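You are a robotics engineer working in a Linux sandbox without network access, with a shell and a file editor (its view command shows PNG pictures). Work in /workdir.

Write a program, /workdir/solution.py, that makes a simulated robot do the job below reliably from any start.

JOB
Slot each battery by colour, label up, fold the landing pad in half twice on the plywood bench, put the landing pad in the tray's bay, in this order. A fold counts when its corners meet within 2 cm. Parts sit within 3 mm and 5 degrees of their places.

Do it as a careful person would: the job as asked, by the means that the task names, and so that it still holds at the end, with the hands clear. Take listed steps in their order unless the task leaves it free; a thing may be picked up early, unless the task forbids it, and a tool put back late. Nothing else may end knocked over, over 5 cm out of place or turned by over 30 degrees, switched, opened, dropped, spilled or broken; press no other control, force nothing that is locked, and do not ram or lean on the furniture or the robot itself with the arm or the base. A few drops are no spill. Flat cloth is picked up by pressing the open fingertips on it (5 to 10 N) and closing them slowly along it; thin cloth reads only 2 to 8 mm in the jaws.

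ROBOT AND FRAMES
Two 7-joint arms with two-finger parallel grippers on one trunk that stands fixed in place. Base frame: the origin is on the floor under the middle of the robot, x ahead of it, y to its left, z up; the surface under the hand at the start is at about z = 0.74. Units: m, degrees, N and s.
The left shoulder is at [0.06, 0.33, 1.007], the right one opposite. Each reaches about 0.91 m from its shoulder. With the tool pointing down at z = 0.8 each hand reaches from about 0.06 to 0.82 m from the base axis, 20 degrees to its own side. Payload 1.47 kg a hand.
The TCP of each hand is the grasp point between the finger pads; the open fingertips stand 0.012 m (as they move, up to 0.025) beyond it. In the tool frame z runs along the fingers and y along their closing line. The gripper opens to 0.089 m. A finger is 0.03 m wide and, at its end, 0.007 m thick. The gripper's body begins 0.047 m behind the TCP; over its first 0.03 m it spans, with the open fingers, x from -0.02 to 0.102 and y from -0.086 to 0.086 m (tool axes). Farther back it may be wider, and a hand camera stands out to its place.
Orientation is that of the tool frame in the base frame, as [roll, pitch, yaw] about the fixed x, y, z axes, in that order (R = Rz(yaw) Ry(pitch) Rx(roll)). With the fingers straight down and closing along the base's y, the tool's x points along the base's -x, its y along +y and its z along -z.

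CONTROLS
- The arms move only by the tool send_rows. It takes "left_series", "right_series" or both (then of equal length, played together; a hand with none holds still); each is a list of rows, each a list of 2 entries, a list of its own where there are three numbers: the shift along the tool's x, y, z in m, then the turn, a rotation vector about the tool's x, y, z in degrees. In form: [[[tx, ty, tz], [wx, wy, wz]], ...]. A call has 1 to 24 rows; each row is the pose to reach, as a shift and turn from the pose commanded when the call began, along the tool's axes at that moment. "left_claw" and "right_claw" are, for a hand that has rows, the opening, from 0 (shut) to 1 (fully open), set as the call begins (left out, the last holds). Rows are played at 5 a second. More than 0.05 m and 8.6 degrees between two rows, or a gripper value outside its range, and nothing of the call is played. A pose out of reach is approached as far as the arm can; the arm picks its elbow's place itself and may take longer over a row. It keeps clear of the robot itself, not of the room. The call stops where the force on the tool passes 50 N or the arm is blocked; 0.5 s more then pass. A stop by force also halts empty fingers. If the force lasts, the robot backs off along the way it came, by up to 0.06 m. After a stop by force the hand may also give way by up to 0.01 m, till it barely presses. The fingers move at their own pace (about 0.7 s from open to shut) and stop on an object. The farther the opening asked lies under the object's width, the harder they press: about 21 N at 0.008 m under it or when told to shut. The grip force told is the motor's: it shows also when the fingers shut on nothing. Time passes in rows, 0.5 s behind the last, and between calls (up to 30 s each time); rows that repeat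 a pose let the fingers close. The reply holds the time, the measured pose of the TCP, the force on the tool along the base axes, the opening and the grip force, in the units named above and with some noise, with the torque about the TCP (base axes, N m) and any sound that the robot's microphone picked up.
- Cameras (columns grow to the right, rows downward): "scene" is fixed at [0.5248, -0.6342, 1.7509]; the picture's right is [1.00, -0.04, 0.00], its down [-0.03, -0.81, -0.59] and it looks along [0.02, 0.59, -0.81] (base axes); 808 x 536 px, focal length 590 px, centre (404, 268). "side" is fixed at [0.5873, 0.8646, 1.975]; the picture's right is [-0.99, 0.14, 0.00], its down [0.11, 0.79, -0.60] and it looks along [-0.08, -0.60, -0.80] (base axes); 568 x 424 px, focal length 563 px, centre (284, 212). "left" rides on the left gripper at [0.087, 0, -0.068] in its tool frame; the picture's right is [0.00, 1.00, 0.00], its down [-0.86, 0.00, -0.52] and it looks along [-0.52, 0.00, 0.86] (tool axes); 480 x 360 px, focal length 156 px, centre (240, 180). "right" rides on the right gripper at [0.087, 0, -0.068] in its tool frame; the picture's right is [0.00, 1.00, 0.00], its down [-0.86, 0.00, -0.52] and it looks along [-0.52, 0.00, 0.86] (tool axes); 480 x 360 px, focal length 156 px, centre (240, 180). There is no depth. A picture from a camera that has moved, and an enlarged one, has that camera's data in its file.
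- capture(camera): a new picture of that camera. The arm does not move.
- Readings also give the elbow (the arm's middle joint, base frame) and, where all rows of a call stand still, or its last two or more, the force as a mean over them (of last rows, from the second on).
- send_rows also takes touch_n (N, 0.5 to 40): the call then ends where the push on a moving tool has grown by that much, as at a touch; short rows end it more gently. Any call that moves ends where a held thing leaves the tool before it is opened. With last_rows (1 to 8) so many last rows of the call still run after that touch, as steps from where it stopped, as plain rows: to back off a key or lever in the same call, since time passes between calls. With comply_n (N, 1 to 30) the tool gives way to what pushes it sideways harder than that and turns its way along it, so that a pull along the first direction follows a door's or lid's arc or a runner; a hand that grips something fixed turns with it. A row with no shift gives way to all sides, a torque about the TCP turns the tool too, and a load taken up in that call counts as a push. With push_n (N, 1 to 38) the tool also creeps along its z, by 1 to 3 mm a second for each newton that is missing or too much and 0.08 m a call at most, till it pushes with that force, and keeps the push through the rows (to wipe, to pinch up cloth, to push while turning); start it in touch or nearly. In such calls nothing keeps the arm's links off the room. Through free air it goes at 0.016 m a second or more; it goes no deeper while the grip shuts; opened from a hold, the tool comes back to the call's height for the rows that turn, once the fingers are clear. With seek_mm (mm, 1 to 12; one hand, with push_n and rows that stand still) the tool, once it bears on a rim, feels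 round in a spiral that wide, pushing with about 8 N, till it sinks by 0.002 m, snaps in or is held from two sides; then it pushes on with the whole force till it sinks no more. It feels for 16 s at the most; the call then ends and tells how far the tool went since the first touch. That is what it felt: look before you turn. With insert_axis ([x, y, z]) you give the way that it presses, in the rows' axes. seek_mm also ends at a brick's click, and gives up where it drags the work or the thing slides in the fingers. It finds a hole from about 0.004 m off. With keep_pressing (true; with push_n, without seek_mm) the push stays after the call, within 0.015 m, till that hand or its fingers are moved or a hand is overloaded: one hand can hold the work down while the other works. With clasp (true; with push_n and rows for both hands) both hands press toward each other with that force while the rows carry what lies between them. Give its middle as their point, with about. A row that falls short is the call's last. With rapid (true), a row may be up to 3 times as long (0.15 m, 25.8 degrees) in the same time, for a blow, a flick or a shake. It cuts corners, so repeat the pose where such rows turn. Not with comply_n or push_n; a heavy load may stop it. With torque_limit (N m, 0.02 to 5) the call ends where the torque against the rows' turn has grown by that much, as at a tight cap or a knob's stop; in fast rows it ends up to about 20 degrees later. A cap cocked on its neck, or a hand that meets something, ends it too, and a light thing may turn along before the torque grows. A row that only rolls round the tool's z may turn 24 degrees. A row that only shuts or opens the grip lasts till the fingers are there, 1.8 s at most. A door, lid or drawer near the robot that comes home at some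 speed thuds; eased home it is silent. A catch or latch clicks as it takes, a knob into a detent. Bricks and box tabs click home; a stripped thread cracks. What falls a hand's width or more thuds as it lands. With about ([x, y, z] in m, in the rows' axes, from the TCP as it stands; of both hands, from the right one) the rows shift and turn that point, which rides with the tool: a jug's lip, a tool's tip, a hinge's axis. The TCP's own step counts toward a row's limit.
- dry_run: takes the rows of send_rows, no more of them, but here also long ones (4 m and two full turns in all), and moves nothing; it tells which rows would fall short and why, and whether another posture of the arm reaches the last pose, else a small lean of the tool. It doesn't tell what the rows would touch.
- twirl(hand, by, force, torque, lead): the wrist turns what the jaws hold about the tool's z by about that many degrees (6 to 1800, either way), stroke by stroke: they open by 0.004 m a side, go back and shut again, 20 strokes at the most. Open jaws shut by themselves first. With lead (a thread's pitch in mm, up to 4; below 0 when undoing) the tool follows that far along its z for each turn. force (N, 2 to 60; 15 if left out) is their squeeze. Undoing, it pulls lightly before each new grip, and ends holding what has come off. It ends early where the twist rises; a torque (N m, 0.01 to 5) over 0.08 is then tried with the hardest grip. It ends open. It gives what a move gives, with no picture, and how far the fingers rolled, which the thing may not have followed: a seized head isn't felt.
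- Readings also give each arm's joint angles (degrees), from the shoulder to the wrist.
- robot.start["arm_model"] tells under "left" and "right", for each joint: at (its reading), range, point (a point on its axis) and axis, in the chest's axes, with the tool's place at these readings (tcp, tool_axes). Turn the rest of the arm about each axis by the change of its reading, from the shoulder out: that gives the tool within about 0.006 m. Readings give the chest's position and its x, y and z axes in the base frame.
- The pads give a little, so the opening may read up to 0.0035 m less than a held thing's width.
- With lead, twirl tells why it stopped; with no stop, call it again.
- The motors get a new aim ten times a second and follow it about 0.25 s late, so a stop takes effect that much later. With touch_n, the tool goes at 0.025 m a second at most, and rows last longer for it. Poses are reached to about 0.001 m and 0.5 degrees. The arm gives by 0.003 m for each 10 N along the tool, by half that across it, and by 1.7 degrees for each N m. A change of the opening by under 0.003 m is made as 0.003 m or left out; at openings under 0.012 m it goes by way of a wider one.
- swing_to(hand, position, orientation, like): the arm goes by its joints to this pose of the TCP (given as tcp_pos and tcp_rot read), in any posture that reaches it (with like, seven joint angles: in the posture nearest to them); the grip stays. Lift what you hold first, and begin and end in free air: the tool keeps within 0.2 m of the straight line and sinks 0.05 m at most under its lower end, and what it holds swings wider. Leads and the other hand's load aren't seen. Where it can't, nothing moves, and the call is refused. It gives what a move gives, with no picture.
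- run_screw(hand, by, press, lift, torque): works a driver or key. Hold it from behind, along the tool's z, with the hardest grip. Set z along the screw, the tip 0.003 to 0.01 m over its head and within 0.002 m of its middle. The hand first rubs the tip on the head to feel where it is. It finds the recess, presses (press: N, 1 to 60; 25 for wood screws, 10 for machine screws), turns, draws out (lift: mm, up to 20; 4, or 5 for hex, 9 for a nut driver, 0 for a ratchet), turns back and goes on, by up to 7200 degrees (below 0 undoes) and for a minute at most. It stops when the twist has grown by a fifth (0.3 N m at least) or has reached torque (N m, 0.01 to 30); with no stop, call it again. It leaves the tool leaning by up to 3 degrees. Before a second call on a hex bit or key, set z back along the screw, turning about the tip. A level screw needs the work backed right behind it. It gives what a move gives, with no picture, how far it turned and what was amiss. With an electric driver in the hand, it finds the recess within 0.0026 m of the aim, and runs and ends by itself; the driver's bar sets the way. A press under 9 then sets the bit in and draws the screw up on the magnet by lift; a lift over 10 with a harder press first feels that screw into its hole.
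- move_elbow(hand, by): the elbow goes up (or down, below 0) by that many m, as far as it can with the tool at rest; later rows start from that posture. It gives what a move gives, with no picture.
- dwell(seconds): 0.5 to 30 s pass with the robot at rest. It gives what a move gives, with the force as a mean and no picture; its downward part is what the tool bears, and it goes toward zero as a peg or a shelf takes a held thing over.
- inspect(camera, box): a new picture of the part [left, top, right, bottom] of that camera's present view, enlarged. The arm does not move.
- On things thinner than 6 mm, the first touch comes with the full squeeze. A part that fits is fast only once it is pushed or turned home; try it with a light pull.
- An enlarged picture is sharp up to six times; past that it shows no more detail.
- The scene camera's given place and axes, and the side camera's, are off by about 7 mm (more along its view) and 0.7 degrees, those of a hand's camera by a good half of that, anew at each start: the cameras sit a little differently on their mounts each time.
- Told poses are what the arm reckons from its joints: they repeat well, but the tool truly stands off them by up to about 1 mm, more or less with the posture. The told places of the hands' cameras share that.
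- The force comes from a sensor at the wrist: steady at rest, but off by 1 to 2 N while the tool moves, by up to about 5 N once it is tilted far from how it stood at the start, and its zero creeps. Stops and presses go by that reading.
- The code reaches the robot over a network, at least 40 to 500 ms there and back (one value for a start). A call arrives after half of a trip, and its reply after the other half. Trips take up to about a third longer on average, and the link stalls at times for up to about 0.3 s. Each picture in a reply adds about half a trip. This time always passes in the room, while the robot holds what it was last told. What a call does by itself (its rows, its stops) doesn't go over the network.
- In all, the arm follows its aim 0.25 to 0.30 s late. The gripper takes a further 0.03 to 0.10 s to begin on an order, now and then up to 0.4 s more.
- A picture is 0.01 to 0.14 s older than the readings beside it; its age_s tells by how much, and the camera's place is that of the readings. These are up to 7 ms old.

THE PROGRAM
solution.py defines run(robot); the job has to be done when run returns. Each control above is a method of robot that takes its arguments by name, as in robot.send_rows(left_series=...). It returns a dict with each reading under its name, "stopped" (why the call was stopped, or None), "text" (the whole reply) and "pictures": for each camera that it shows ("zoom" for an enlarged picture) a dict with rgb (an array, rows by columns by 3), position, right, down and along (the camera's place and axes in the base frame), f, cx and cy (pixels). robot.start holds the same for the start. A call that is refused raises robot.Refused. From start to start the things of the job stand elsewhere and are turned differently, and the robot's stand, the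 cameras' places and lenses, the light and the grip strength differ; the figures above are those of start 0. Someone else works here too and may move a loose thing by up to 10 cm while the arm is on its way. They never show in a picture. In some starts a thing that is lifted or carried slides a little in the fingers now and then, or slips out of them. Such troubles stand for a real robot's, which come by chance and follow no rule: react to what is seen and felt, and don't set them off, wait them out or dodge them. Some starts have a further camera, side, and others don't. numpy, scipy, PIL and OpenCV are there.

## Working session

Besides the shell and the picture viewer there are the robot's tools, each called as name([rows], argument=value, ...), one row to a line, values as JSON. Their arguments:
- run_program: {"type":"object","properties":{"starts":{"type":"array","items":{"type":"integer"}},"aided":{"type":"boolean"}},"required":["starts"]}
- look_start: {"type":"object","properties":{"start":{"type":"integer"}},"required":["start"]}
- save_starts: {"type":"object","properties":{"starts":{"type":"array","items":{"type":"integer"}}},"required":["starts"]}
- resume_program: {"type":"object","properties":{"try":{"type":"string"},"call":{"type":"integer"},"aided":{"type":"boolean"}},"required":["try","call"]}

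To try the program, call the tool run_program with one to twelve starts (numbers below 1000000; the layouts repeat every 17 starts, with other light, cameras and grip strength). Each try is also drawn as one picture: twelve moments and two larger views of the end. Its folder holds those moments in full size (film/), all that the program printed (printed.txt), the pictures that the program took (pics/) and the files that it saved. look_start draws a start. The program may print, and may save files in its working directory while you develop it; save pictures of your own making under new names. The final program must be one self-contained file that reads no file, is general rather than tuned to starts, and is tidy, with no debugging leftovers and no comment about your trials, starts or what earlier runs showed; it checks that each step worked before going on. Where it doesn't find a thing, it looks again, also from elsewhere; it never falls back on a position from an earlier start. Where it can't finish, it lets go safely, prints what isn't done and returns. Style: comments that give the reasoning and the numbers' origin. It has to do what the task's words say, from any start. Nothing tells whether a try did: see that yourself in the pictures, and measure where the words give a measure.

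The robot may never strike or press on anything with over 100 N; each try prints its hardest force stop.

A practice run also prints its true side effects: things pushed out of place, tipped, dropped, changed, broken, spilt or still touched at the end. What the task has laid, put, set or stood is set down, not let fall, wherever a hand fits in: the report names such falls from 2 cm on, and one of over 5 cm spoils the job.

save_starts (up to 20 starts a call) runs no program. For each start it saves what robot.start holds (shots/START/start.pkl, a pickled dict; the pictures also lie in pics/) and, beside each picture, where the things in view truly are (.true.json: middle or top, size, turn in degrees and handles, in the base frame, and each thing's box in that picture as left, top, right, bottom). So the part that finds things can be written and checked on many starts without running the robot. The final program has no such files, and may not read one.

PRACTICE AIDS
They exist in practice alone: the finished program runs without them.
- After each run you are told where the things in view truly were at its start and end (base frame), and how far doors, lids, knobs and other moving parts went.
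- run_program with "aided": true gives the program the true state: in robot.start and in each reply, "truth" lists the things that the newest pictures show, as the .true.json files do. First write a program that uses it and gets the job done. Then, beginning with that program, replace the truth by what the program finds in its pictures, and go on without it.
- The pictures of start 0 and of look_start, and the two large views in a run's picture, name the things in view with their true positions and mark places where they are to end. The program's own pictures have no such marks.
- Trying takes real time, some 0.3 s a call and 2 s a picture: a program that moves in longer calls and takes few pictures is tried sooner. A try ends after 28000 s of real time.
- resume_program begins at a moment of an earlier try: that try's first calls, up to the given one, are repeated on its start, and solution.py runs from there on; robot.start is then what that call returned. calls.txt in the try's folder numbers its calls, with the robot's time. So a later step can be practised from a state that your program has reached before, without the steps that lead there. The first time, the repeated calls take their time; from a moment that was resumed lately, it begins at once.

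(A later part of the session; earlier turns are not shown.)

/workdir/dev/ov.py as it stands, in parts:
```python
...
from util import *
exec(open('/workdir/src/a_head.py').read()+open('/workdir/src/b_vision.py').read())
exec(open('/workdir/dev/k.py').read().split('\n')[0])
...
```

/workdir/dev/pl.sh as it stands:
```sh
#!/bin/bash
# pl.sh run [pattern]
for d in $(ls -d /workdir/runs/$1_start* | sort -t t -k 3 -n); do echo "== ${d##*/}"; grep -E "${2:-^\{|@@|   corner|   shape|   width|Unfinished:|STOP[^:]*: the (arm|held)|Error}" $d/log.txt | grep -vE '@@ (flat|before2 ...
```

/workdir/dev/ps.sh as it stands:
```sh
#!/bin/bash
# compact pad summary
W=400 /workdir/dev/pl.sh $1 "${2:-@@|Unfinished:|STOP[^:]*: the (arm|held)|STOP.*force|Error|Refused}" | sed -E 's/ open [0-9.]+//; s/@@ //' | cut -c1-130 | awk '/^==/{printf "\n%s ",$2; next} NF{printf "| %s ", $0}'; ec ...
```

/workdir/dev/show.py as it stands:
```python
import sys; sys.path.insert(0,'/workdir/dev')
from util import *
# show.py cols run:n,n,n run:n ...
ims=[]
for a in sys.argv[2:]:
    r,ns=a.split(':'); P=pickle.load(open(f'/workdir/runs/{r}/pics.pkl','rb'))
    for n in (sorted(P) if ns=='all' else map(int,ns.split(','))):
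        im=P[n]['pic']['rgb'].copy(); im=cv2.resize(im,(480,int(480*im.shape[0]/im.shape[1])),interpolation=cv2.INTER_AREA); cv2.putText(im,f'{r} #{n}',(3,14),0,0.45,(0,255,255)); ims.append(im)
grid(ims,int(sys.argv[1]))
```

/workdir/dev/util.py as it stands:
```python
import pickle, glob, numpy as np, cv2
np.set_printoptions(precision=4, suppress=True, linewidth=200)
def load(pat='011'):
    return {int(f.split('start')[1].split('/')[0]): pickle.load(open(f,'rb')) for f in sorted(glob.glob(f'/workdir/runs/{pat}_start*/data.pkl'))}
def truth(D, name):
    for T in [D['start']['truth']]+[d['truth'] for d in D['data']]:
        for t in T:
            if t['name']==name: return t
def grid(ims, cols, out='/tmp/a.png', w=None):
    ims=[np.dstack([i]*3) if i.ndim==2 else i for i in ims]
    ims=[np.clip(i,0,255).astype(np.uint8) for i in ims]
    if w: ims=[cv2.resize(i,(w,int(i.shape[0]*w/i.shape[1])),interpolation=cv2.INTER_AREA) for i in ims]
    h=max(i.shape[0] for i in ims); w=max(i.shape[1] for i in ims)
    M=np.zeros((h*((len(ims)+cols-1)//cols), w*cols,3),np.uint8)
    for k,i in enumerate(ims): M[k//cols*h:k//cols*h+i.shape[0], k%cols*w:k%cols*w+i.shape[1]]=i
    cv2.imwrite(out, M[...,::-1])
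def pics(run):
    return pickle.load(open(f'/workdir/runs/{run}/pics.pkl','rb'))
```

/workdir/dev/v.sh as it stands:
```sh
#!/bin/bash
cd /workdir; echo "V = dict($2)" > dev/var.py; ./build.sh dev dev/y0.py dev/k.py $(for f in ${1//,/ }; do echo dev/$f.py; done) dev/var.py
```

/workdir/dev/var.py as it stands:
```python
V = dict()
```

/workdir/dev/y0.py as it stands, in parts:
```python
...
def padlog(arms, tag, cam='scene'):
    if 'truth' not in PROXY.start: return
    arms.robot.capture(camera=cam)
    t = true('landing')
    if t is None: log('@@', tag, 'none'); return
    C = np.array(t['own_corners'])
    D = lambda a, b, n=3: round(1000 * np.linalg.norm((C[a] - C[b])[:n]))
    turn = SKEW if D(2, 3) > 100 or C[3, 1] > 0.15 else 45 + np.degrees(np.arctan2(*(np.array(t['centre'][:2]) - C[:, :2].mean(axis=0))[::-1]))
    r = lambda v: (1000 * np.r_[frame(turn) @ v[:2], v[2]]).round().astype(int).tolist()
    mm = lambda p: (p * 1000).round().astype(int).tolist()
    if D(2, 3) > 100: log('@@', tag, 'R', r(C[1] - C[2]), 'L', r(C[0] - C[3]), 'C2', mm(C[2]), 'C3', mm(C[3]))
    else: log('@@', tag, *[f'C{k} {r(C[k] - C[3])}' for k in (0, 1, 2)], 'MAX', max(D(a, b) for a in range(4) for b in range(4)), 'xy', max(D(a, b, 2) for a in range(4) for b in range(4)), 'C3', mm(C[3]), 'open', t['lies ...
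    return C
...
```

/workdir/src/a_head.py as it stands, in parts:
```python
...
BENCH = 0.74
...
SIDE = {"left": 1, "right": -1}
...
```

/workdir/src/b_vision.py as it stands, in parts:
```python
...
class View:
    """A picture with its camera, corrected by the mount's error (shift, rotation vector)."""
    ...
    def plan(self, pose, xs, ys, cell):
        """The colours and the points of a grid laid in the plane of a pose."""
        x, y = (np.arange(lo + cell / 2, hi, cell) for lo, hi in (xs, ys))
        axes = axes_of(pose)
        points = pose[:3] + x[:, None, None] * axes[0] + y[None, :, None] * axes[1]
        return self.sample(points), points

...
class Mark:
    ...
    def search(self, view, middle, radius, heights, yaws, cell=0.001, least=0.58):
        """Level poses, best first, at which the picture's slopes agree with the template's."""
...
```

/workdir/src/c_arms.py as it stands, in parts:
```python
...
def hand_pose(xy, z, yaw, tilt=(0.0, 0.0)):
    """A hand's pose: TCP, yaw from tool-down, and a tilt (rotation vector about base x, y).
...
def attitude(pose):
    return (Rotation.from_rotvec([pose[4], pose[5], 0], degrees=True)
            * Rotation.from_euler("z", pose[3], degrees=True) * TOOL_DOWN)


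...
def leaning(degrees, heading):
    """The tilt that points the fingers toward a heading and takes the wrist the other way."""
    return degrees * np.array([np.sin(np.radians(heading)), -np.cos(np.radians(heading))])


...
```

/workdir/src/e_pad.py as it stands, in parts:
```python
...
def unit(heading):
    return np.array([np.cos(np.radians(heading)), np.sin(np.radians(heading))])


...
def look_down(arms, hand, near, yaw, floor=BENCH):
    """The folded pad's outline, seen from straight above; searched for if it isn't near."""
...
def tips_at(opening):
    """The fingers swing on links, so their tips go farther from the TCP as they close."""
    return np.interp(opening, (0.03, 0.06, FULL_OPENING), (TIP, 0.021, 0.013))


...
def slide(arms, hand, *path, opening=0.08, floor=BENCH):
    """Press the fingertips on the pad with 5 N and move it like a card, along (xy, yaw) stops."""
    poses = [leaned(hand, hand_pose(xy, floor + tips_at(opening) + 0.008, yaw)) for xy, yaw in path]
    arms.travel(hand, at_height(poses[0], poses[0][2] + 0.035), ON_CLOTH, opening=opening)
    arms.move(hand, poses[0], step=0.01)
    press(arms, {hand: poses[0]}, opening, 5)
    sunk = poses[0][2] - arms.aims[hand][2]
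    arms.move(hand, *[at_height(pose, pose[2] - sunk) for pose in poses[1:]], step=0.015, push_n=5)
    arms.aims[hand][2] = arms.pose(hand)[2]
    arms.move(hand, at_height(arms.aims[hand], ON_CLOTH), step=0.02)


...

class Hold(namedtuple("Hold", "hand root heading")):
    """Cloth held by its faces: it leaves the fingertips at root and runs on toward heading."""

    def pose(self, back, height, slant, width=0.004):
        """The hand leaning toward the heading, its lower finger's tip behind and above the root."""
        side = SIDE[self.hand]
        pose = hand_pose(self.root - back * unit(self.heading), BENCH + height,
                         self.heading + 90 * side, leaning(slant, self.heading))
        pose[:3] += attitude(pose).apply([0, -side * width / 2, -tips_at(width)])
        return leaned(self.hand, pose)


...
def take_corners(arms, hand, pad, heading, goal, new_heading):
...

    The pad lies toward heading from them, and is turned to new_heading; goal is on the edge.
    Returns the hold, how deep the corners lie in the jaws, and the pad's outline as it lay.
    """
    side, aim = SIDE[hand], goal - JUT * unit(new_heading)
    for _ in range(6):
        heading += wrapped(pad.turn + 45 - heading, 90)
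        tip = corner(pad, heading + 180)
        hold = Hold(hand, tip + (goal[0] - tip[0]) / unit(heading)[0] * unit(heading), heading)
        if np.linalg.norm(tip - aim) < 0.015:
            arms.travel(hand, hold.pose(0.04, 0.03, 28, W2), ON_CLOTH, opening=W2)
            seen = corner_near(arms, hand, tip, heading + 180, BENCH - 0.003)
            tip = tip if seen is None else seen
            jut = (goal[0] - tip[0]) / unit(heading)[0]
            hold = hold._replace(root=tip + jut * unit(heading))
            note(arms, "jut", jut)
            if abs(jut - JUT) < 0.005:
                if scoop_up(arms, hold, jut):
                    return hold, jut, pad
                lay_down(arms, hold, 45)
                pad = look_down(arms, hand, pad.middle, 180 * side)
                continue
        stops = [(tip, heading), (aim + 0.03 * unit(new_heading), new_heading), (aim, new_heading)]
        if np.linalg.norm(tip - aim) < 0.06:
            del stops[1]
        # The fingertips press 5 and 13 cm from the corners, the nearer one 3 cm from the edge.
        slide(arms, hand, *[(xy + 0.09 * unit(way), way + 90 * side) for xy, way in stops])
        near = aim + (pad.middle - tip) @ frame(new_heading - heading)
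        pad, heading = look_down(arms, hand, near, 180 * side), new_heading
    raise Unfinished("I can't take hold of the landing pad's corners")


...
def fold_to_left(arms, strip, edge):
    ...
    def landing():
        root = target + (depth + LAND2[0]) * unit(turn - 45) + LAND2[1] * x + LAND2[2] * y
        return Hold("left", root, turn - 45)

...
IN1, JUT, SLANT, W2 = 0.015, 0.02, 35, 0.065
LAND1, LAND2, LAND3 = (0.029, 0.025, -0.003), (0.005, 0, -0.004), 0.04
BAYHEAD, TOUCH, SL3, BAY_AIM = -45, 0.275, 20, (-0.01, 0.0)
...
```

```bash
cd /workdir && rm -f /tmp/a.png; a=""; for s in 18 26 31; do a="$a 083_start$s:$(grep -E "capture.*look_down" runs/083_start$s/log.txt | sed -E 's/#([0-9]+).*/\1/' | paste -sd,)"; done; echo $a; python - $a <<'EOF'
import sys; sys.path.insert(0,'/workdir/dev')
from util import *
exec(open('/workdir/src/a_head.py').read()+open('/workdir/src/b_vision.py').read())
ims=[]
for a in sys.argv[1:]:
    run,ns=a.split(':'); P=pics(run); ns=list(map(int,ns.split(',')))
    for n in [ns[0],ns[2],ns[3],ns[-2],ns[-1]]:
        v=View(P[n]['pic'],np.zeros(6),np.ones(3))
        T=[t for t in P[n]['truth'] if t['name'].startswith('landing')][0]
        c=T['centre']; r=0.2 if n==ns[0] else 0.15
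        rgb=v.plan(np.array([c[0],c[1],0.745,0,0]),(-r,r),(-r,r),r/150)[0]
        im=np.nan_to_num(rgb)[::-1,::-1].astype(np.uint8).copy(); cv2.putText(im,f'{run} #{n}',(3,14),0,0.45,(0,255,255)); ims.append(im)
grid(ims,5)
EOF
```

```text
083_start18:45,54,92,102,119,125 083_start26:45,54,90,100,108,125,131 083_start31:45,54,90,100,117,123
```

View /tmp/a.png

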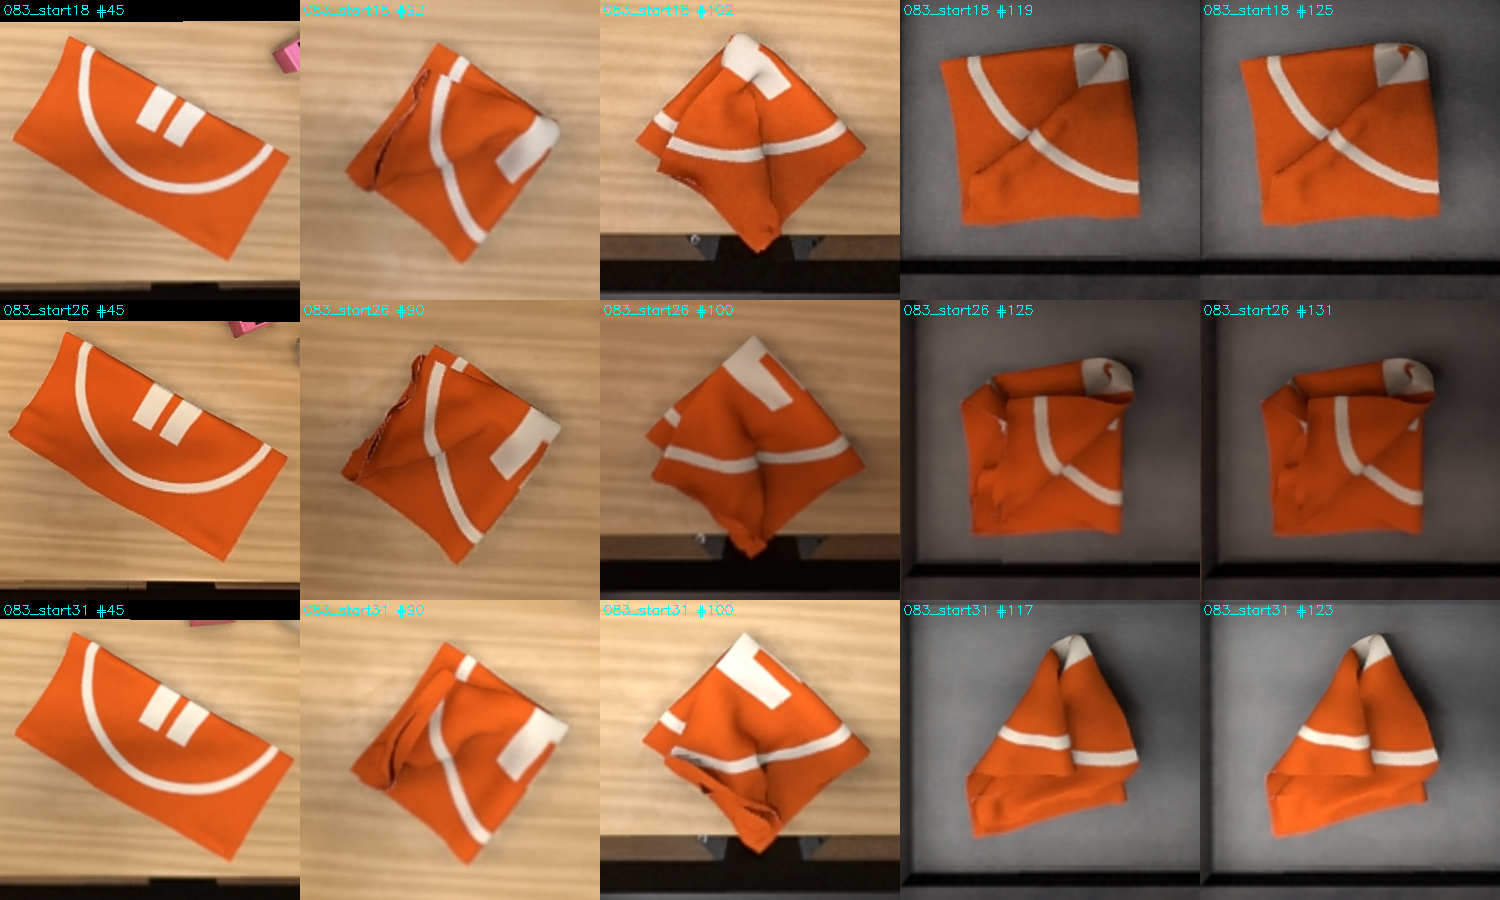

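```bash
cd /workdir && cat > dev/pv.py <<'EOF'
import sys,re; sys.path.insert(0,'/workdir/dev')
from util import *
exec(open('/workdir/src/a_head.py').read()+open('/workdir/src/b_vision.py').read())
# pv.py cols run regex which starts... : plan views of the pad
cols,run,rx,which=int(sys.argv[1]),sys.argv[2],sys.argv[3],sys.argv[4]
ims=[]
for s in sys.argv[5:]:
    r=f'{run}_start{s}'; P=pics(r); ns=[n for n in sorted(P) if re.search(rx,P[n]['where'])]
    for k in (range(len(ns)) if which=='all' else map(int,which.split(','))):
        if not -len(ns)<=k<len(ns): ims.append(np.zeros((250,250,3))); continue
        n=ns[k]; v=View(P[n]['pic'],np.zeros(6),np.ones(3))
        T=[t for t in P[n]['truth'] or [] if t['name'].startswith('landing')]
        if T: c=T[0]['centre']; w=0.2 if T[0]['lies_open']>0.4 else 0.135
        else: c=v.place+[0.0,0,0]; w=0.22
        rgb=v.plan(np.array([c[0],c[1],0.745,0,0]),(-w,w),(-w,w),w/125)[0]
        im=np.nan_to_num(rgb)[::-1,::-1].astype(np.uint8).copy(); cv2.putText(im,f'{r} #{n}',(3,14),0,0.45,(0,255,255)); ims.append(im)
grid(ims,cols)
EOF
grep -E "capture|inspect" runs/074_start18/log.txt | tail -5; dev/ps.sh 074 '@@ (F2|w)'; rm -f /tmp/a.png; python dev/pv.py 4 074 look_down -1 18 21 22 23 26 27 31 33; cp /tmp/a.png /tmp/b.png;  python dev/show.py 4 083_start22:$(grep -E "^#(9|1[0-9]|2[0-9]|3[0-9]) (capture|inspect)" runs/083_start22/log.txt | sed -E 's/#([0-9]+).*/\1/' | head -12 | paste -sd,)
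```

```text
#91 capture {'camera': 'right'} [look<look_down<DEV]
#92 capture {'camera': 'scene'} [padlog<DEV]
#96 capture {'camera': 'scene'} [padlog<DEV]
#98 capture {'camera': 'scene'} [look<DEV]
#99 inspect {'camera': 'scene', 'box': [292, 159, 427, 249]} [look<DEV]

074_start18 | w 4.0 5.2 | w 3.2 | F2 C0 [-5,3,0] C1 [1,3,8] C2 [3,-1,16] MAX 18 xy 9 C3 [373,244,741] top 0.77 | w 3.2 
074_start21 | w 3.9 2.0 | w 3.1 | F2 C0 [-6,3,0] C1 [0,4,8] C2 [3,-3,14] MAX 18 xy 11 C3 [374,246,741] top 0.768 | w 9.7 
074_start22 | w 2.4 2.4 | w 4.0 | F2 C0 [-11,2,0] C1 [-10,3,9] C2 [-5,-1,8] MAX 13 xy 11 C3 [369,237,741] top 0.768 | w 9.1 
074_start23 | w 4.4 2.4 | w 6.5 | F2 C0 [-7,5,0] C1 [2,3,11] C2 [2,3,14] MAX 16 xy 9 C3 [373,238,741] top 0.765 | w 3.7 
074_start26 | w 3.6 2.4 | w 2.4 | F2 C0 [-6,5,0] C1 [-2,3,10] C2 [9,8,15] MAX 22 xy 16 C3 [364,233,741] top 0.776 | w 7.2 
074_start27 | w 2.4 3.1 | w 6.5 | F2 C0 [-7,4,0] C1 [-1,8,5] C2 [5,6,7] MAX 14 xy 12 C3 [370,240,741] top 0.769 | w 3.1 
074_start31 | w 4.8 3.6 | w 3.6 | F2 C0 [-8,1,0] C1 [1,4,10] C2 [2,-3,17] MAX 20 xy 11 C3 [374,245,741] top 0.77 | w 10.0 
074_start33 | w 2.4 2.8 | w 4.6 | F2 C0 [-2,-2,12] C1 [-4,-1,14] C2 [0,-7,21] MAX 22 xy 7 C3 [378,243,741] top 0.768 | w 10.1 
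```

View /tmp/b.png

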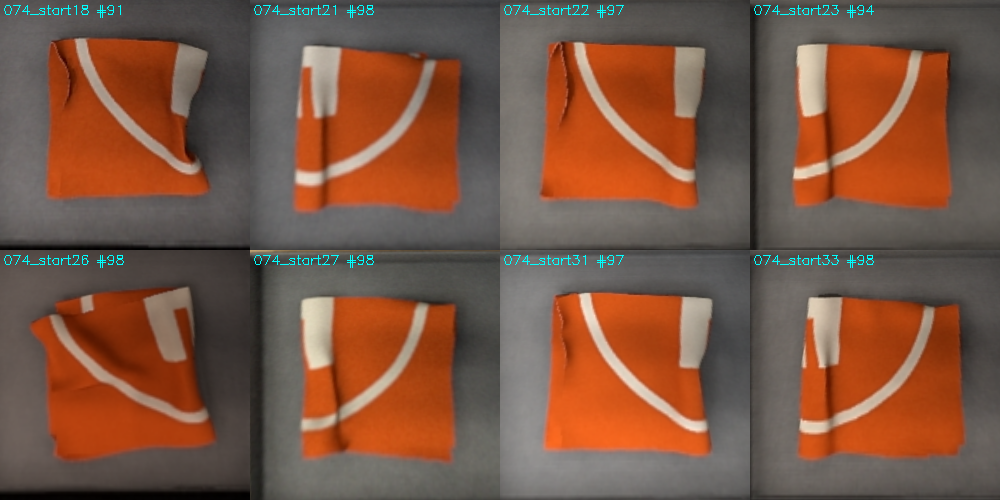

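View /tmp/a.png

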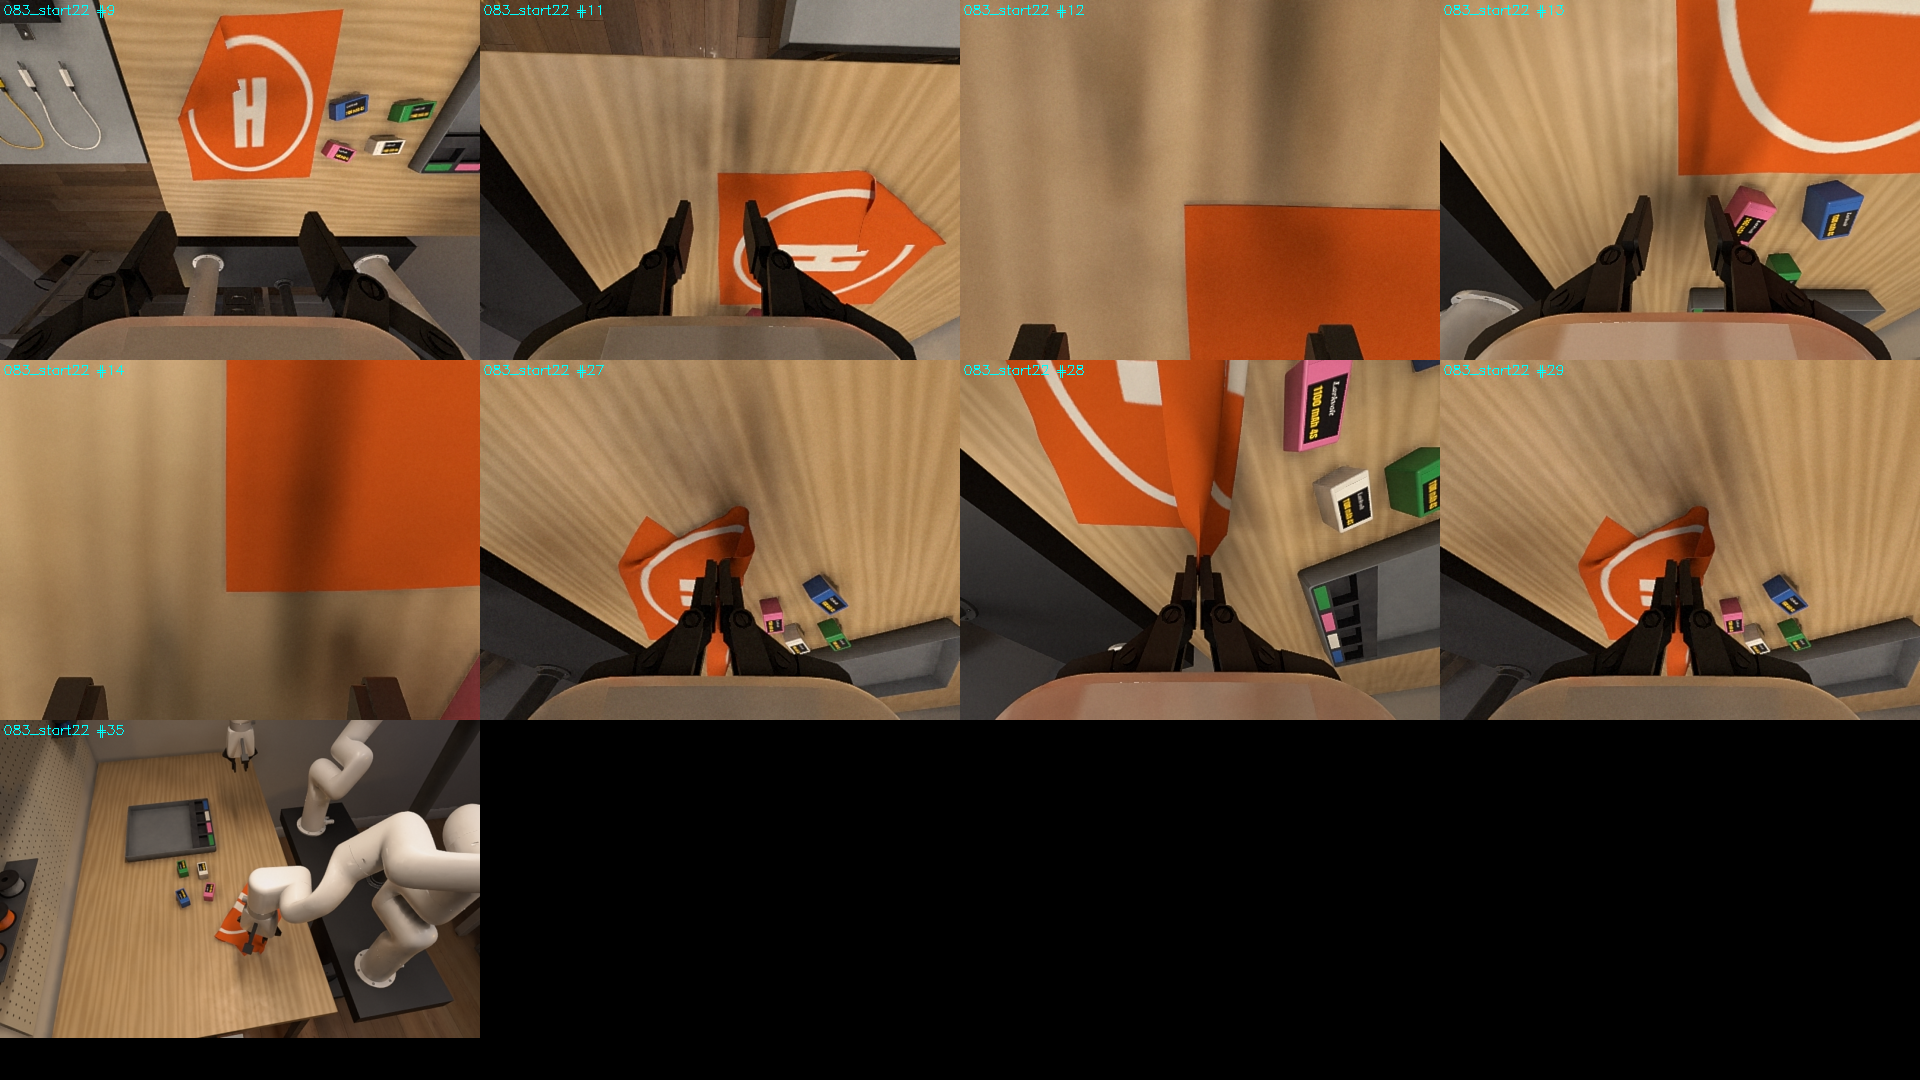

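```bash
cd /workdir && python - <<'EOF'
p='src/e_pad.py'; s=open(p).read()
def rep(a,b):
    global s
    assert a in s, a
    s=s.replace(a,b)
rep('''class Hold(namedtuple("Hold", "hand root heading")):
    """Cloth held by its faces: it leaves the fingertips at root and runs on toward heading."""
''','''class Hold(namedtuple("Hold", "hand root heading roll", defaults=[-90])):
    """Cloth held by its faces: it leaves the fingertips at root and runs on toward heading.

    The hand's yaw is heading + roll. A roll of 90 or -270 has the other finger underneath.
    """
''')
rep('''        side = SIDE[self.hand]
        pose = hand_pose(self.root - back * unit(self.heading), BENCH + height,
                         self.heading + 90 * side, leaning(slant, self.heading))
        pose[:3] += attitude(pose).apply([0, -side * width / 2, -tips_at(width)])
''','''        pose = hand_pose(self.root - back * unit(self.heading), BENCH + height,
                         self.heading + self.roll, leaning(slant, self.heading))
        pose[:3] -= attitude(pose).apply([0, unit(self.roll)[1] * width / 2, tips_at(width)])
''')
rep('return Hold("left", root, turn - 45)','return Hold("left", root, turn - 45, 90)')
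rep('* unit(heading), heading)\n    floor','* unit(heading), heading, -90 - 180 * FLIP)\n    floor')
rep('LAND1, LAND2, LAND3 = (0.029, 0.025, -0.003)','FLIP = 0\nLAND1, LAND2, LAND3 = (0.027, 0.016, -0.003)')
rep('way + 90 * side) for xy, way in stops])','way - 90) for xy, way in stops])')
rep('''pad = look_down(arms, hand, pad.middle, 180 * side)''','''pad = look_down(arms, hand, pad.middle, 90 * side - 90)''')
rep('''look_down(arms, hand, near, 180 * side), new_heading''','''look_down(arms, hand, near, 90 * side - 90), new_heading''')
open(p,'w').write(s)
p='dev/ps.sh'; s=open(p).read(); s=s.replace('STOP.*force|','STOP.*passed|'); open(p,'w').write(s)
EOF
grep -h STOP runs/08[23]_start18/log.txt | sed -E 's/.*STOP/STOP/' | sort | uniq -c; grep -E "take_jutting|fold_to_left" runs/074_start18/log.txt | head -3 | cut -c1-250;  grep -E "fold_toward|fold_to_left" runs/083_start18/log.txt | sed -n 18,50p | cut -c1-200
```

```text
      1 STOP row 11 (left hand): the force on the tool passed its limit at 50 
      2 STOP row 6 (left hand): the force on the tool changed by as much as w 
      1 STOP row 6 (right hand): the force on the tool changed by as much as  
#34 52.8  [fold_to_left<DEV] {'right_claw': 0.45} r: [0.3363, -0.0978, 0.8294] [-179.9, 0.1, -30.4] F[-0.4, -0.1, 0.4] w0.04/0.0  
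#35 58.1  [take_jutting_corners<take_jutting_corners<fold_to_left] {'left_claw': 0.73} l: [0.2901, 0.0835, 0.8491] [-167.7, 7.4, -104.4] F[-0.2, 0.0, -0.3] w0.0644/0.0  
#36 63.5  [take_jutting_corners<take_jutting_corners<fold_to_left] {'left_claw': 0.73} l: [0.2009, -0.041, 0.8007] [152.0, -0.3, 104.7] F[-0.1, -0.3, -0.4] w0.0644/0.1  
#25 41.8  [follow<drape<fold_toward_robot<DEV] {} l: [0.5682, 0.1625, 0.8678] [-180.0, 0.1, 60.2] F[0.2, 0.0, 0.0] w0.002/25.8 r: [0.42, -0.0936, 0.8687] [-179.7, 0.1, 60.1] F[-0.1, 0.3, 0.1] w0.002/2
#26 43.4  [follow<drape<fold_toward_robot<DEV] {} l: [0.5534, 0.1705, 0.8673] [-179.9, 0.1, 60.2] F[0.0, 0.0, 0.0] w0.002/25.7 r: [0.4059, -0.0851, 0.8671] [-179.7, 0.1, 60.1] F[0.0, 0.1, 0.1] w0.002/
#27 capture {'camera': 'left'} [look<drape<fold_toward_robot<DEV]
#28 capture {'camera': 'right'} [look<drape<fold_toward_robot<DEV]
#29 capture {'camera': 'left'} [corners_now<note<fold_toward_robot<DEV]
#30 45.8  [follow<fold_toward_robot<DEV] {} l: [0.4307, 0.2382, 0.7884] [-179.9, 0.1, 60.2] F[0.0, -0.1, 0.2] w0.002/25.7 r: [0.2811, -0.0236, 0.7883] [-179.7, 0.1, 60.2] F[0.0, 0.1, 0.4] w0.002/25.8 
#31 46.8  [follow<fold_toward_robot<DEV] {} l: [0.4314, 0.2379, 0.7808] [-179.9, 0.1, 60.2] F[-0.1, -0.1, 0.2] w0.002/25.9 r: [0.2819, -0.0233, 0.7806] [-179.7, 0.1, 60.1] F[-0.3, 0.2, 0.3] w0.002/26.
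#32 48.4  [release<fold_toward_robot<DEV] {'left_claw': 0.39, 'right_claw': 0.39} l: [0.4313, 0.2379, 0.7808] [-179.9, 0.1, 60.2] F[-0.1, -0.1, 0.2] w0.0352/0.1 r: [0.282, -0.0233, 0.7806] [-179.7, 0.
#33 49.8  [release<fold_toward_robot<DEV] {} l: [0.4315, 0.2369, 0.8496] [-180.0, 0.1, 60.2] F[0.0, 0.0, -0.4] w0.0352/0.0 r: [0.2813, -0.0233, 0.8488] [-179.7, 0.0, 60.1] F[0.0, 0.0, 0.1] w0.0352/0.0
#34 53.7  [park<fold_toward_robot<DEV] {} r: [0.3598, -0.4489, 0.9995] [179.9, 0.1, 89.9] F[-0.3, 0.2, 0.3] w0.0352/0.0  
#35 capture {'camera': 'scene'} [padlog<fold_toward_robot<DEV]
#36 59.2  [pat<fold_toward_robot] {'left_claw': 0.0} l: [0.4182, 0.2484, 0.8257] [179.9, 0.2, -106.2] F[-0.1, 0.0, -0.1] w0.0/20.6  
#37 60.4  [pat<fold_toward_robot] {'left_claw': 0.0} l: [0.4181, 0.2483, 0.7992] [179.8, 0.2, -120.1] F[-0.1, -0.2, 0.0] w0.0/20.4  
#38 62.7  [pat<fold_toward_robot<DEV] {'touch_n': 3} l: [0.4178, 0.2487, 0.7662] [179.8, 0.2, -120.1] F[0.0, 0.0, 0.8] w0.0/20.5 STOP row 6 (left hand): the force on the tool changed by as much as w 
#39 63.8  [pat<fold_toward_robot<DEV] {} l: [0.4172, 0.249, 0.8245] [-179.8, -0.2, -120.0] F[0.0, 0.1, -0.4] w0.0/20.6  
#40 capture {'camera': 'scene'} [padlog<fold_toward_robot<DEV]
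#41 66.5  [pat<fold_toward_robot] {'left_claw': 0.0} l: [0.2685, -0.0194, 0.8008] [-179.9, -0.2, -120.1] F[-0.1, 0.1, 0.1] w0.0/20.0  
#42 68.5  [pat<fold_toward_robot<DEV] {'touch_n': 3} l: [0.2685, -0.0197, 0.7663] [-179.9, -0.2, -120.1] F[-0.3, 0.3, 1.0] w0.0/20.1  
#43 69.6  [pat<fold_toward_robot<DEV] {} l: [0.2682, -0.0194, 0.8255] [-179.8, -0.2, -120.1] F[-0.1, -0.1, 0.1] w0.0/20.0  
#44 74.0  [look_down<look_down<fold_toward_robot] {'left_claw': 1.0} l: [0.378, 0.0796, 1.0025] [179.8, -0.1, 0.1] F[-0.4, -0.2, -0.1] w0.0884/0.1  
#45 capture {'camera': 'left'} [look<look_down<look_down<fold_toward_robot<DEV]
#47 77.5  [slide<take_corners<fold_to_left] {'left_claw': 0.9} l: [0.338, 0.0022, 0.7988] [179.7, 0.0, -74.1] F[-0.1, -0.2, 0.2] w0.0796/0.3  
#48 78.9  [slide<take_corners<fold_to_left] {} l: [0.3382, 0.0031, 0.7639] [179.7, 0.0, -74.0] F[0.0, 0.0, 0.1] w0.0796/0.1  
#49 80.0  [press<slide<take_corners<fold_to_left<DEV] {'push_n': 5, 'left_claw': 0.9} l: [0.3385, 0.0023, 0.7579] [179.7, 0.0, -74.0] F[0.0, -0.1, 0.1] w0.0796/0.0  
#50 81.4  [slide<take_corners<fold_to_left] {'push_n': 5} l: [0.2905, -0.0081, 0.7565] [-179.8, -0.3, -74.8] F[1.6, 0.2, 5.5] w0.0803/2.2  
#51 83.0  [slide<take_corners<fold_to_left] {} l: [0.2886, -0.007, 0.8478] [179.9, -0.3, -74.8] F[-0.3, 0.0, 0.2] w0.0796/0.0  
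#52 capture {'camera': 'scene'} [padlog<take_corners<fold_to_left<DEV]
#53 86.0  [look_down<look_down<take_corners<fold_to_left] {'left_claw': 1.0} l: [0.3251, 0.0716, 0.9999] [179.9, -0.2, -0.3] F[-0.3, -0.1, 0.0] w0.0884/0.1  
#54 capture {'camera': 'left'} [look<look_down<look_down<take_corners<fold_to_left<DEV]
#55 89.7  [take_corners<fold_to_left<DEV] {'left_claw': 0.73} l: [0.2009, -0.0274, 0.8007] [-151.9, 0.3, -78.1] F[-0.2, 0.1, -0.2] w0.0644/0.1  
#56 capture {'camera': 'left'} [look<corner_near<take_corners<fold_to_left<DEV]
#57 inspect {'camera': 'left', 'box': [210, 122, 371, 243]} [look<corner_near<take_corners<fold_to_left<DEV]
#58 91.9  [scoop_up<scoop_up<take_corners<fold_to_left] {} l: [0.2253, -0.0237, 0.7467] [-152.0, 0.2, -78.1] F[0.1, -0.2, -0.3] w0.0644/0.0  
```

```bash
cd /workdir && sed -n '/^def slanted/,/^def lay_in/p' dev/e_pad_v5.txt | grep -nE "slanted|heading|yaw"; grep -E "fold_to_left" runs/074_start18/log.txt | grep " l: " | sed -E 's/\[[a-z_<A-Z]*\] \{[^}]*\}//' | cut -c1-150 | tail -22 | awk 'NR%3==1'
```

```text
1:def slanted(tip, heading, yaw, width, slant):
2:    """The left hand leaning toward a heading, with its lower finger's pad ending at tip."""
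3:    pose = hand_pose(tip, tip[2], yaw, leaning(slant, heading))
11:    heading = turn + 45
12:    inward = unit(heading)
16:        return slanted(np.r_[root - back * inward, BENCH + height], heading, heading - 90, width,
20:    seen = corner_near(arms, "left", tip, heading + 180, BENCH - 0.005)
48:        return slanted(np.r_[root - back * inward, BENCH + height], turn - 45, turn + 45, width, SLANT)
#35 58.1   l: [0.2901, 0.0835, 0.8491] [-167.7, 7.4, -104.4] F[-0.2, 0.0, -0.3] w0.0644/0.0  
#40 68.3   l: [0.2283, -0.0342, 0.7801] [135.4, 0.2, 104.6] F[-1.5, -1.1, 1.7] w0.0644/0.6  
#43 71.2   l: [0.2036, -0.0408, 0.7619] [134.5, 0.1, 104.7] F[1.3, 1.0, 5.2] w0.0029/25.9  
#60 87.6   l: [0.376, 0.2267, 0.7776] [-144.8, 0.1, -165.2] F[0.9, -1.2, 0.5] w0.002/26.2 r: [0.4778, 0.1345, 0.785] [179.8, -0.3, -30.1] F[-1.0, 0.9,
```

```bash
cd /workdir && sed -i 's/way - 90) for xy, way in stops/way + 90 * side) for xy, way in stops/; s/tips_at(opening) + 0.008, yaw/tips_at(opening) + 0.005, yaw/' src/e_pad.py && sed -i 's/STOP.\*passed|/STOP.*passed its|/' dev/ps.sh && dev/v.sh z2 "FLIP={18:0,21:1,22:0,23:1,26:0,27:1,31:0,33:1}"
```

```text
(no output)
```

run_program(starts=[18,21,22,23,26,27,31,33], aided=true)

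```text
start 18: the program ran to its end; ended at 210 s after 125 calls; force stops 0; side effects: none; picture: runs/084_start18/film.png
truly, at the start (base frame, m): green flight pack middle [0.621, -0.187, 0.756], turned -103.0 degrees; pink flight pack middle [0.532, -0.118, 0.756], turned -58.0 degrees; white flight pack middle [0.527, -0.215, 0.756], turned -88.0 degrees; blue flight pack middle [0.633, -0.062, 0.756], turned -109.0 degrees; landing pad middle [0.607, 0.151, 0.741], its own corners [[0.469, 0.335, 0.741], [0.428, 0.01, 0.741], [0.757, -0.026, 0.741], [0.668, 0.167, 0.741]], 88% lying open; plywood bench top [0.625, -0.325, 0.74], turned -90.0 degrees; tray's bay top [0.714, -0.45, 0.744], turned -90.0 degrees; grey field tray middle [0.67, -0.45, 0.758], turned -90.0 degrees
truly, at the end (base frame, m): green flight pack middle [0.621, -0.187, 0.756], turned -103.0 degrees; pink flight pack middle [0.532, -0.118, 0.756], turned -58.0 degrees; white flight pack middle [0.527, -0.215, 0.756], turned -88.0 degrees; blue flight pack middle [0.633, -0.062, 0.756], turned -109.0 degrees; landing pad middle [0.698, -0.437, 0.748], its own corners [[0.617, -0.357, 0.745], [0.617, -0.357, 0.747], [0.618, -0.364, 0.751], [0.621, -0.358, 0.745]], 26% lying open; plywood bench top [0.625, -0.325, 0.74], turned -90.0 degrees; tray's bay top [0.714, -0.45, 0.744], turned -90.0 degrees; grey field tray middle [0.67, -0.45, 0.758], turned -90.0 degrees; white lead middle [0.6, 0.535, 0.742]; yellow lead middle [0.6, 0.68, 0.742]

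start 21: the program ran to its end; ended at 214 s after 126 calls; force stops 0; side effects: none; picture: runs/084_start21/film.png
truly, at the start (base frame, m): green flight pack middle [0.646, -0.225, 0.756], turned -112.0 degrees; pink flight pack middle [0.568, -0.121, 0.756], turned -112.0 degrees; white flight pack middle [0.572, -0.218, 0.756], turned -120.0 degrees; blue flight pack middle [0.651, -0.054, 0.756], turned -75.0 degrees; landing pad middle [0.671, 0.148, 0.741], its own corners [[0.517, 0.318, 0.741], [0.507, -0.009, 0.741], [0.837, -0.014, 0.741], [0.73, 0.169, 0.741]], 88% lying open; plywood bench top [0.625, -0.325, 0.74], turned -90.0 degrees; tray's bay top [0.714, -0.45, 0.744], turned -90.0 degrees; grey field tray middle [0.67, -0.45, 0.758], turned -90.0 degrees
truly, at the end (base frame, m): green flight pack middle [0.646, -0.225, 0.756], turned -112.0 degrees; pink flight pack middle [0.568, -0.121, 0.756], turned -112.0 degrees; white flight pack middle [0.572, -0.218, 0.756], turned -120.0 degrees; blue flight pack middle [0.651, -0.054, 0.756], turned -75.0 degrees; landing pad middle [0.701, -0.431, 0.75], its own corners [[0.609, -0.369, 0.753], [0.61, -0.364, 0.745], [0.613, -0.362, 0.745], [0.614, -0.378, 0.75]], 26% lying open; plywood bench top [0.625, -0.325, 0.74], turned -90.0 degrees; tray's bay top [0.714, -0.45, 0.744], turned -90.0 degrees; grey field tray middle [0.67, -0.45, 0.758], turned -90.0 degrees; white lead middle [0.6, 0.535, 0.742]; yellow lead middle [0.6, 0.68, 0.742]; white plug middle [0.698, 0.495, 0.746], turned -90.0 degrees; white plug middle [0.698, 0.575, 0.746], turned -90.0 degrees

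start 22: the program ran to its end; ended at 250 s after 125 calls; force stops 0; side effects: none; picture: runs/084_start22/film.png
truly, at the start (base frame, m): green flight pack middle [0.632, -0.166, 0.756], turned -82.0 degrees; pink flight pack middle [0.542, -0.04, 0.756], turned -106.0 degrees; white flight pack middle [0.557, -0.144, 0.756], turned -87.0 degrees; blue flight pack middle [0.64, -0.029, 0.756], turned -72.0 degrees; landing pad middle [0.617, 0.171, 0.741], its own corners [[0.452, 0.332, 0.741], [0.462, 0.005, 0.741], [0.792, 0.02, 0.741], [0.674, 0.196, 0.741]], 89% lying open; plywood bench top [0.625, -0.275, 0.74], turned -90.0 degrees; tray's bay top [0.714, -0.4, 0.744], turned -90.0 degrees; grey field tray middle [0.67, -0.4, 0.758], turned -90.0 degrees
truly, at the end (base frame, m): green flight pack middle [0.632, -0.166, 0.756], turned -82.0 degrees; pink flight pack middle [0.542, -0.04, 0.756], turned -106.0 degrees; white flight pack middle [0.557, -0.144, 0.756], turned -87.0 degrees; blue flight pack middle [0.64, -0.029, 0.756], turned -72.0 degrees; landing pad middle [0.703, -0.389, 0.747], its own corners [[0.618, -0.31, 0.745], [0.618, -0.311, 0.754], [0.623, -0.319, 0.752], [0.628, -0.311, 0.745]], 27% lying open; plywood bench top [0.625, -0.275, 0.74], turned -90.0 degrees; tray's bay top [0.714, -0.4, 0.744], turned -90.0 degrees; grey field tray middle [0.67, -0.4, 0.758], turned -90.0 degrees; white lead middle [0.6, 0.585, 0.742]; white plug middle [0.698, 0.545, 0.746], turned -90.0 degrees; yellow lead middle [0.6, 0.73, 0.742]

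start 23: the program ran to its end; ended at 233 s after 126 calls; force stops 0; side effects: none; picture: runs/084_start23/film.png
truly, at the start (base frame, m): green flight pack middle [0.635, -0.203, 0.756], turned -100.0 degrees; pink flight pack middle [0.571, -0.061, 0.756], turned -113.0 degrees; white flight pack middle [0.563, -0.204, 0.756], turned -72.0 degrees; blue flight pack middle [0.666, -0.069, 0.756], turned -88.0 degrees; landing pad middle [0.719, 0.181, 0.741], its own corners [[0.604, 0.38, 0.741], [0.525, 0.063, 0.741], [0.847, -0.012, 0.741], [0.782, 0.19, 0.741]], 89% lying open; plywood bench top [0.625, -0.325, 0.74], turned -90.0 degrees; tray's bay top [0.714, -0.45, 0.744], turned -90.0 degrees; grey field tray middle [0.67, -0.45, 0.758], turned -90.0 degrees
truly, at the end (base frame, m): green flight pack middle [0.635, -0.203, 0.756], turned -100.0 degrees; pink flight pack middle [0.571, -0.061, 0.756], turned -113.0 degrees; white flight pack middle [0.563, -0.204, 0.756], turned -72.0 degrees; blue flight pack middle [0.666, -0.069, 0.756], turned -88.0 degrees; landing pad middle [0.712, -0.459, 0.756], its own corners [[0.612, -0.375, 0.751], [0.611, -0.364, 0.745], [0.611, -0.359, 0.745], [0.791, -0.583, 0.748]], 24% lying open; plywood bench top [0.625, -0.325, 0.74], turned -90.0 degrees; tray's bay top [0.714, -0.45, 0.744], turned -90.0 degrees; grey field tray middle [0.67, -0.45, 0.758], turned -90.0 degrees

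start 26: the program ran to its end; ended at 230 s after 125 calls; force stops 0; side effects: none; picture: runs/084_start26/film.png
truly, at the start (base frame, m): green flight pack middle [0.628, -0.166, 0.756], turned -98.0 degrees; pink flight pack middle [0.574, -0.06, 0.756], turned -69.0 degrees; white flight pack middle [0.532, -0.152, 0.756], turned -82.0 degrees; blue flight pack middle [0.639, -0.023, 0.756], turned -81.0 degrees; landing pad middle [0.697, 0.206, 0.741], its own corners [[0.58, 0.405, 0.741], [0.503, 0.086, 0.741], [0.825, 0.014, 0.741], [0.759, 0.216, 0.741]], 88% lying open; plywood bench top [0.625, -0.275, 0.74], turned -90.0 degrees; tray's bay top [0.714, -0.4, 0.744], turned -90.0 degrees; grey field tray middle [0.67, -0.4, 0.758], turned -90.0 degrees
truly, at the end (base frame, m): green flight pack middle [0.628, -0.166, 0.756], turned -98.0 degrees; pink flight pack middle [0.574, -0.06, 0.756], turned -69.0 degrees; white flight pack middle [0.532, -0.152, 0.756], turned -82.0 degrees; blue flight pack middle [0.639, -0.023, 0.756], turned -81.0 degrees; landing pad middle [0.699, -0.392, 0.747], its own corners [[0.615, -0.309, 0.745], [0.627, -0.315, 0.755], [0.621, -0.32, 0.756], [0.619, -0.316, 0.745]], 26% lying open; plywood bench top [0.625, -0.275, 0.74], turned -90.0 degrees; tray's bay top [0.714, -0.4, 0.744], turned -90.0 degrees; grey field tray middle [0.67, -0.4, 0.758], turned -90.0 degrees; white lead middle [0.6, 0.585, 0.742]; white plug middle [0.698, 0.545, 0.746], turned -90.0 degrees; yellow lead middle [0.6, 0.73, 0.742]

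start 27: the program ran to its end; ended at 217 s after 126 calls; force stops 0; side effects: none; picture: runs/084_start27/film.png
truly, at the start (base frame, m): green flight pack middle [0.656, -0.137, 0.756], turned -112.0 degrees; pink flight pack middle [0.53, -0.078, 0.756], turned -102.0 degrees; white flight pack middle [0.553, -0.178, 0.756], turned -111.0 degrees; blue flight pack middle [0.66, -0.048, 0.756], turned -76.0 degrees; landing pad middle [0.682, 0.2, 0.741], its own corners [[0.487, 0.322, 0.741], [0.566, 0.004, 0.741], [0.885, 0.089, 0.741], [0.733, 0.237, 0.741]], 89% lying open; plywood bench top [0.625, -0.275, 0.74], turned -90.0 degrees; tray's bay top [0.714, -0.4, 0.744], turned -90.0 degrees; grey field tray middle [0.67, -0.4, 0.758], turned -90.0 degrees
truly, at the end (base frame, m): green flight pack middle [0.656, -0.137, 0.756], turned -112.0 degrees; pink flight pack middle [0.53, -0.078, 0.756], turned -102.0 degrees; white flight pack middle [0.553, -0.178, 0.756], turned -111.0 degrees; blue flight pack middle [0.66, -0.048, 0.756], turned -76.0 degrees; landing pad middle [0.724, -0.395, 0.751], its own corners [[0.613, -0.32, 0.754], [0.624, -0.314, 0.746], [0.621, -0.304, 0.745], [0.88, -0.385, 0.746]], 34% lying open; plywood bench top [0.625, -0.275, 0.74], turned -90.0 degrees; tray's bay top [0.714, -0.4, 0.744], turned -90.0 degrees; grey field tray middle [0.67, -0.4, 0.758], turned -90.0 degrees; white lead middle [0.6, 0.585, 0.742]; white plug middle [0.698, 0.545, 0.746], turned -90.0 degrees; yellow lead middle [0.6, 0.73, 0.742]

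start 31: the program ran to its end; ended at 227 s after 125 calls; force stops 0; side effects: none; picture: runs/084_start31/film.png
truly, at the start (base frame, m): green flight pack middle [0.667, -0.139, 0.756], turned -65.0 degrees; pink flight pack middle [0.577, -0.002, 0.756], turned -84.0 degrees; white flight pack middle [0.567, -0.124, 0.756], turned -118.0 degrees; blue flight pack middle [0.652, -0.018, 0.756], turned -95.0 degrees; landing pad middle [0.6, 0.225, 0.741], its own corners [[0.468, 0.414, 0.741], [0.416, 0.091, 0.741], [0.743, 0.043, 0.741], [0.661, 0.239, 0.741]], 88% lying open; plywood bench top [0.625, -0.275, 0.74], turned -90.0 degrees; tray's bay top [0.714, -0.4, 0.744], turned -90.0 degrees; grey field tray middle [0.67, -0.4, 0.758], turned -90.0 degrees
truly, at the end (base frame, m): green flight pack middle [0.667, -0.139, 0.756], turned -65.0 degrees; pink flight pack middle [0.577, -0.002, 0.756], turned -84.0 degrees; white flight pack middle [0.567, -0.124, 0.756], turned -118.0 degrees; blue flight pack middle [0.652, -0.018, 0.756], turned -95.0 degrees; landing pad middle [0.696, -0.385, 0.748], its own corners [[0.617, -0.304, 0.745], [0.617, -0.305, 0.753], [0.619, -0.311, 0.753], [0.62, -0.306, 0.745]], 25% lying open; plywood bench top [0.625, -0.275, 0.74], turned -90.0 degrees; tray's bay top [0.714, -0.4, 0.744], turned -90.0 degrees; grey field tray middle [0.67, -0.4, 0.758], turned -90.0 degrees; white lead middle [0.6, 0.585, 0.742]; white plug middle [0.698, 0.545, 0.746], turned -90.0 degrees

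start 33: the program ran to its end; ended at 228 s after 132 calls; force stops 0; side effects: none; picture: runs/084_start33/film.png
truly, at the start (base frame, m): green flight pack middle [0.624, -0.235, 0.756], turned -59.0 degrees; pink flight pack middle [0.532, -0.066, 0.756], turned -104.0 degrees; white flight pack middle [0.52, -0.178, 0.756], turned -109.0 degrees; blue flight pack middle [0.669, -0.097, 0.756], turned -101.0 degrees; landing pad middle [0.601, 0.171, 0.741], its own corners [[0.435, 0.331, 0.741], [0.447, 0.003, 0.741], [0.777, 0.021, 0.741], [0.658, 0.197, 0.741]], 88% lying open; plywood bench top [0.625, -0.325, 0.74], turned -90.0 degrees; tray's bay top [0.714, -0.45, 0.744], turned -90.0 degrees; grey field tray middle [0.67, -0.45, 0.758], turned -90.0 degrees
truly, at the end (base frame, m): green flight pack middle [0.624, -0.235, 0.756], turned -59.0 degrees; pink flight pack middle [0.532, -0.066, 0.756], turned -104.0 degrees; white flight pack middle [0.52, -0.178, 0.756], turned -109.0 degrees; blue flight pack middle [0.669, -0.097, 0.756], turned -101.0 degrees; landing pad middle [0.714, -0.462, 0.756], its own corners [[0.602, -0.384, 0.752], [0.64, -0.408, 0.745], [0.606, -0.369, 0.749], [0.773, -0.597, 0.758]], 23% lying open; plywood bench top [0.625, -0.325, 0.74], turned -90.0 degrees; tray's bay top [0.714, -0.45, 0.744], turned -90.0 degrees; grey field tray middle [0.67, -0.45, 0.758], turned -90.0 degrees; white lead middle [0.6, 0.535, 0.742]; yellow lead middle [0.6, 0.68, 0.742]; white plug middle [0.698, 0.495, 0.746], turned -90.0 degrees; white plug middle [0.698, 0.575, 0.746], turned -90.0 degrees
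```

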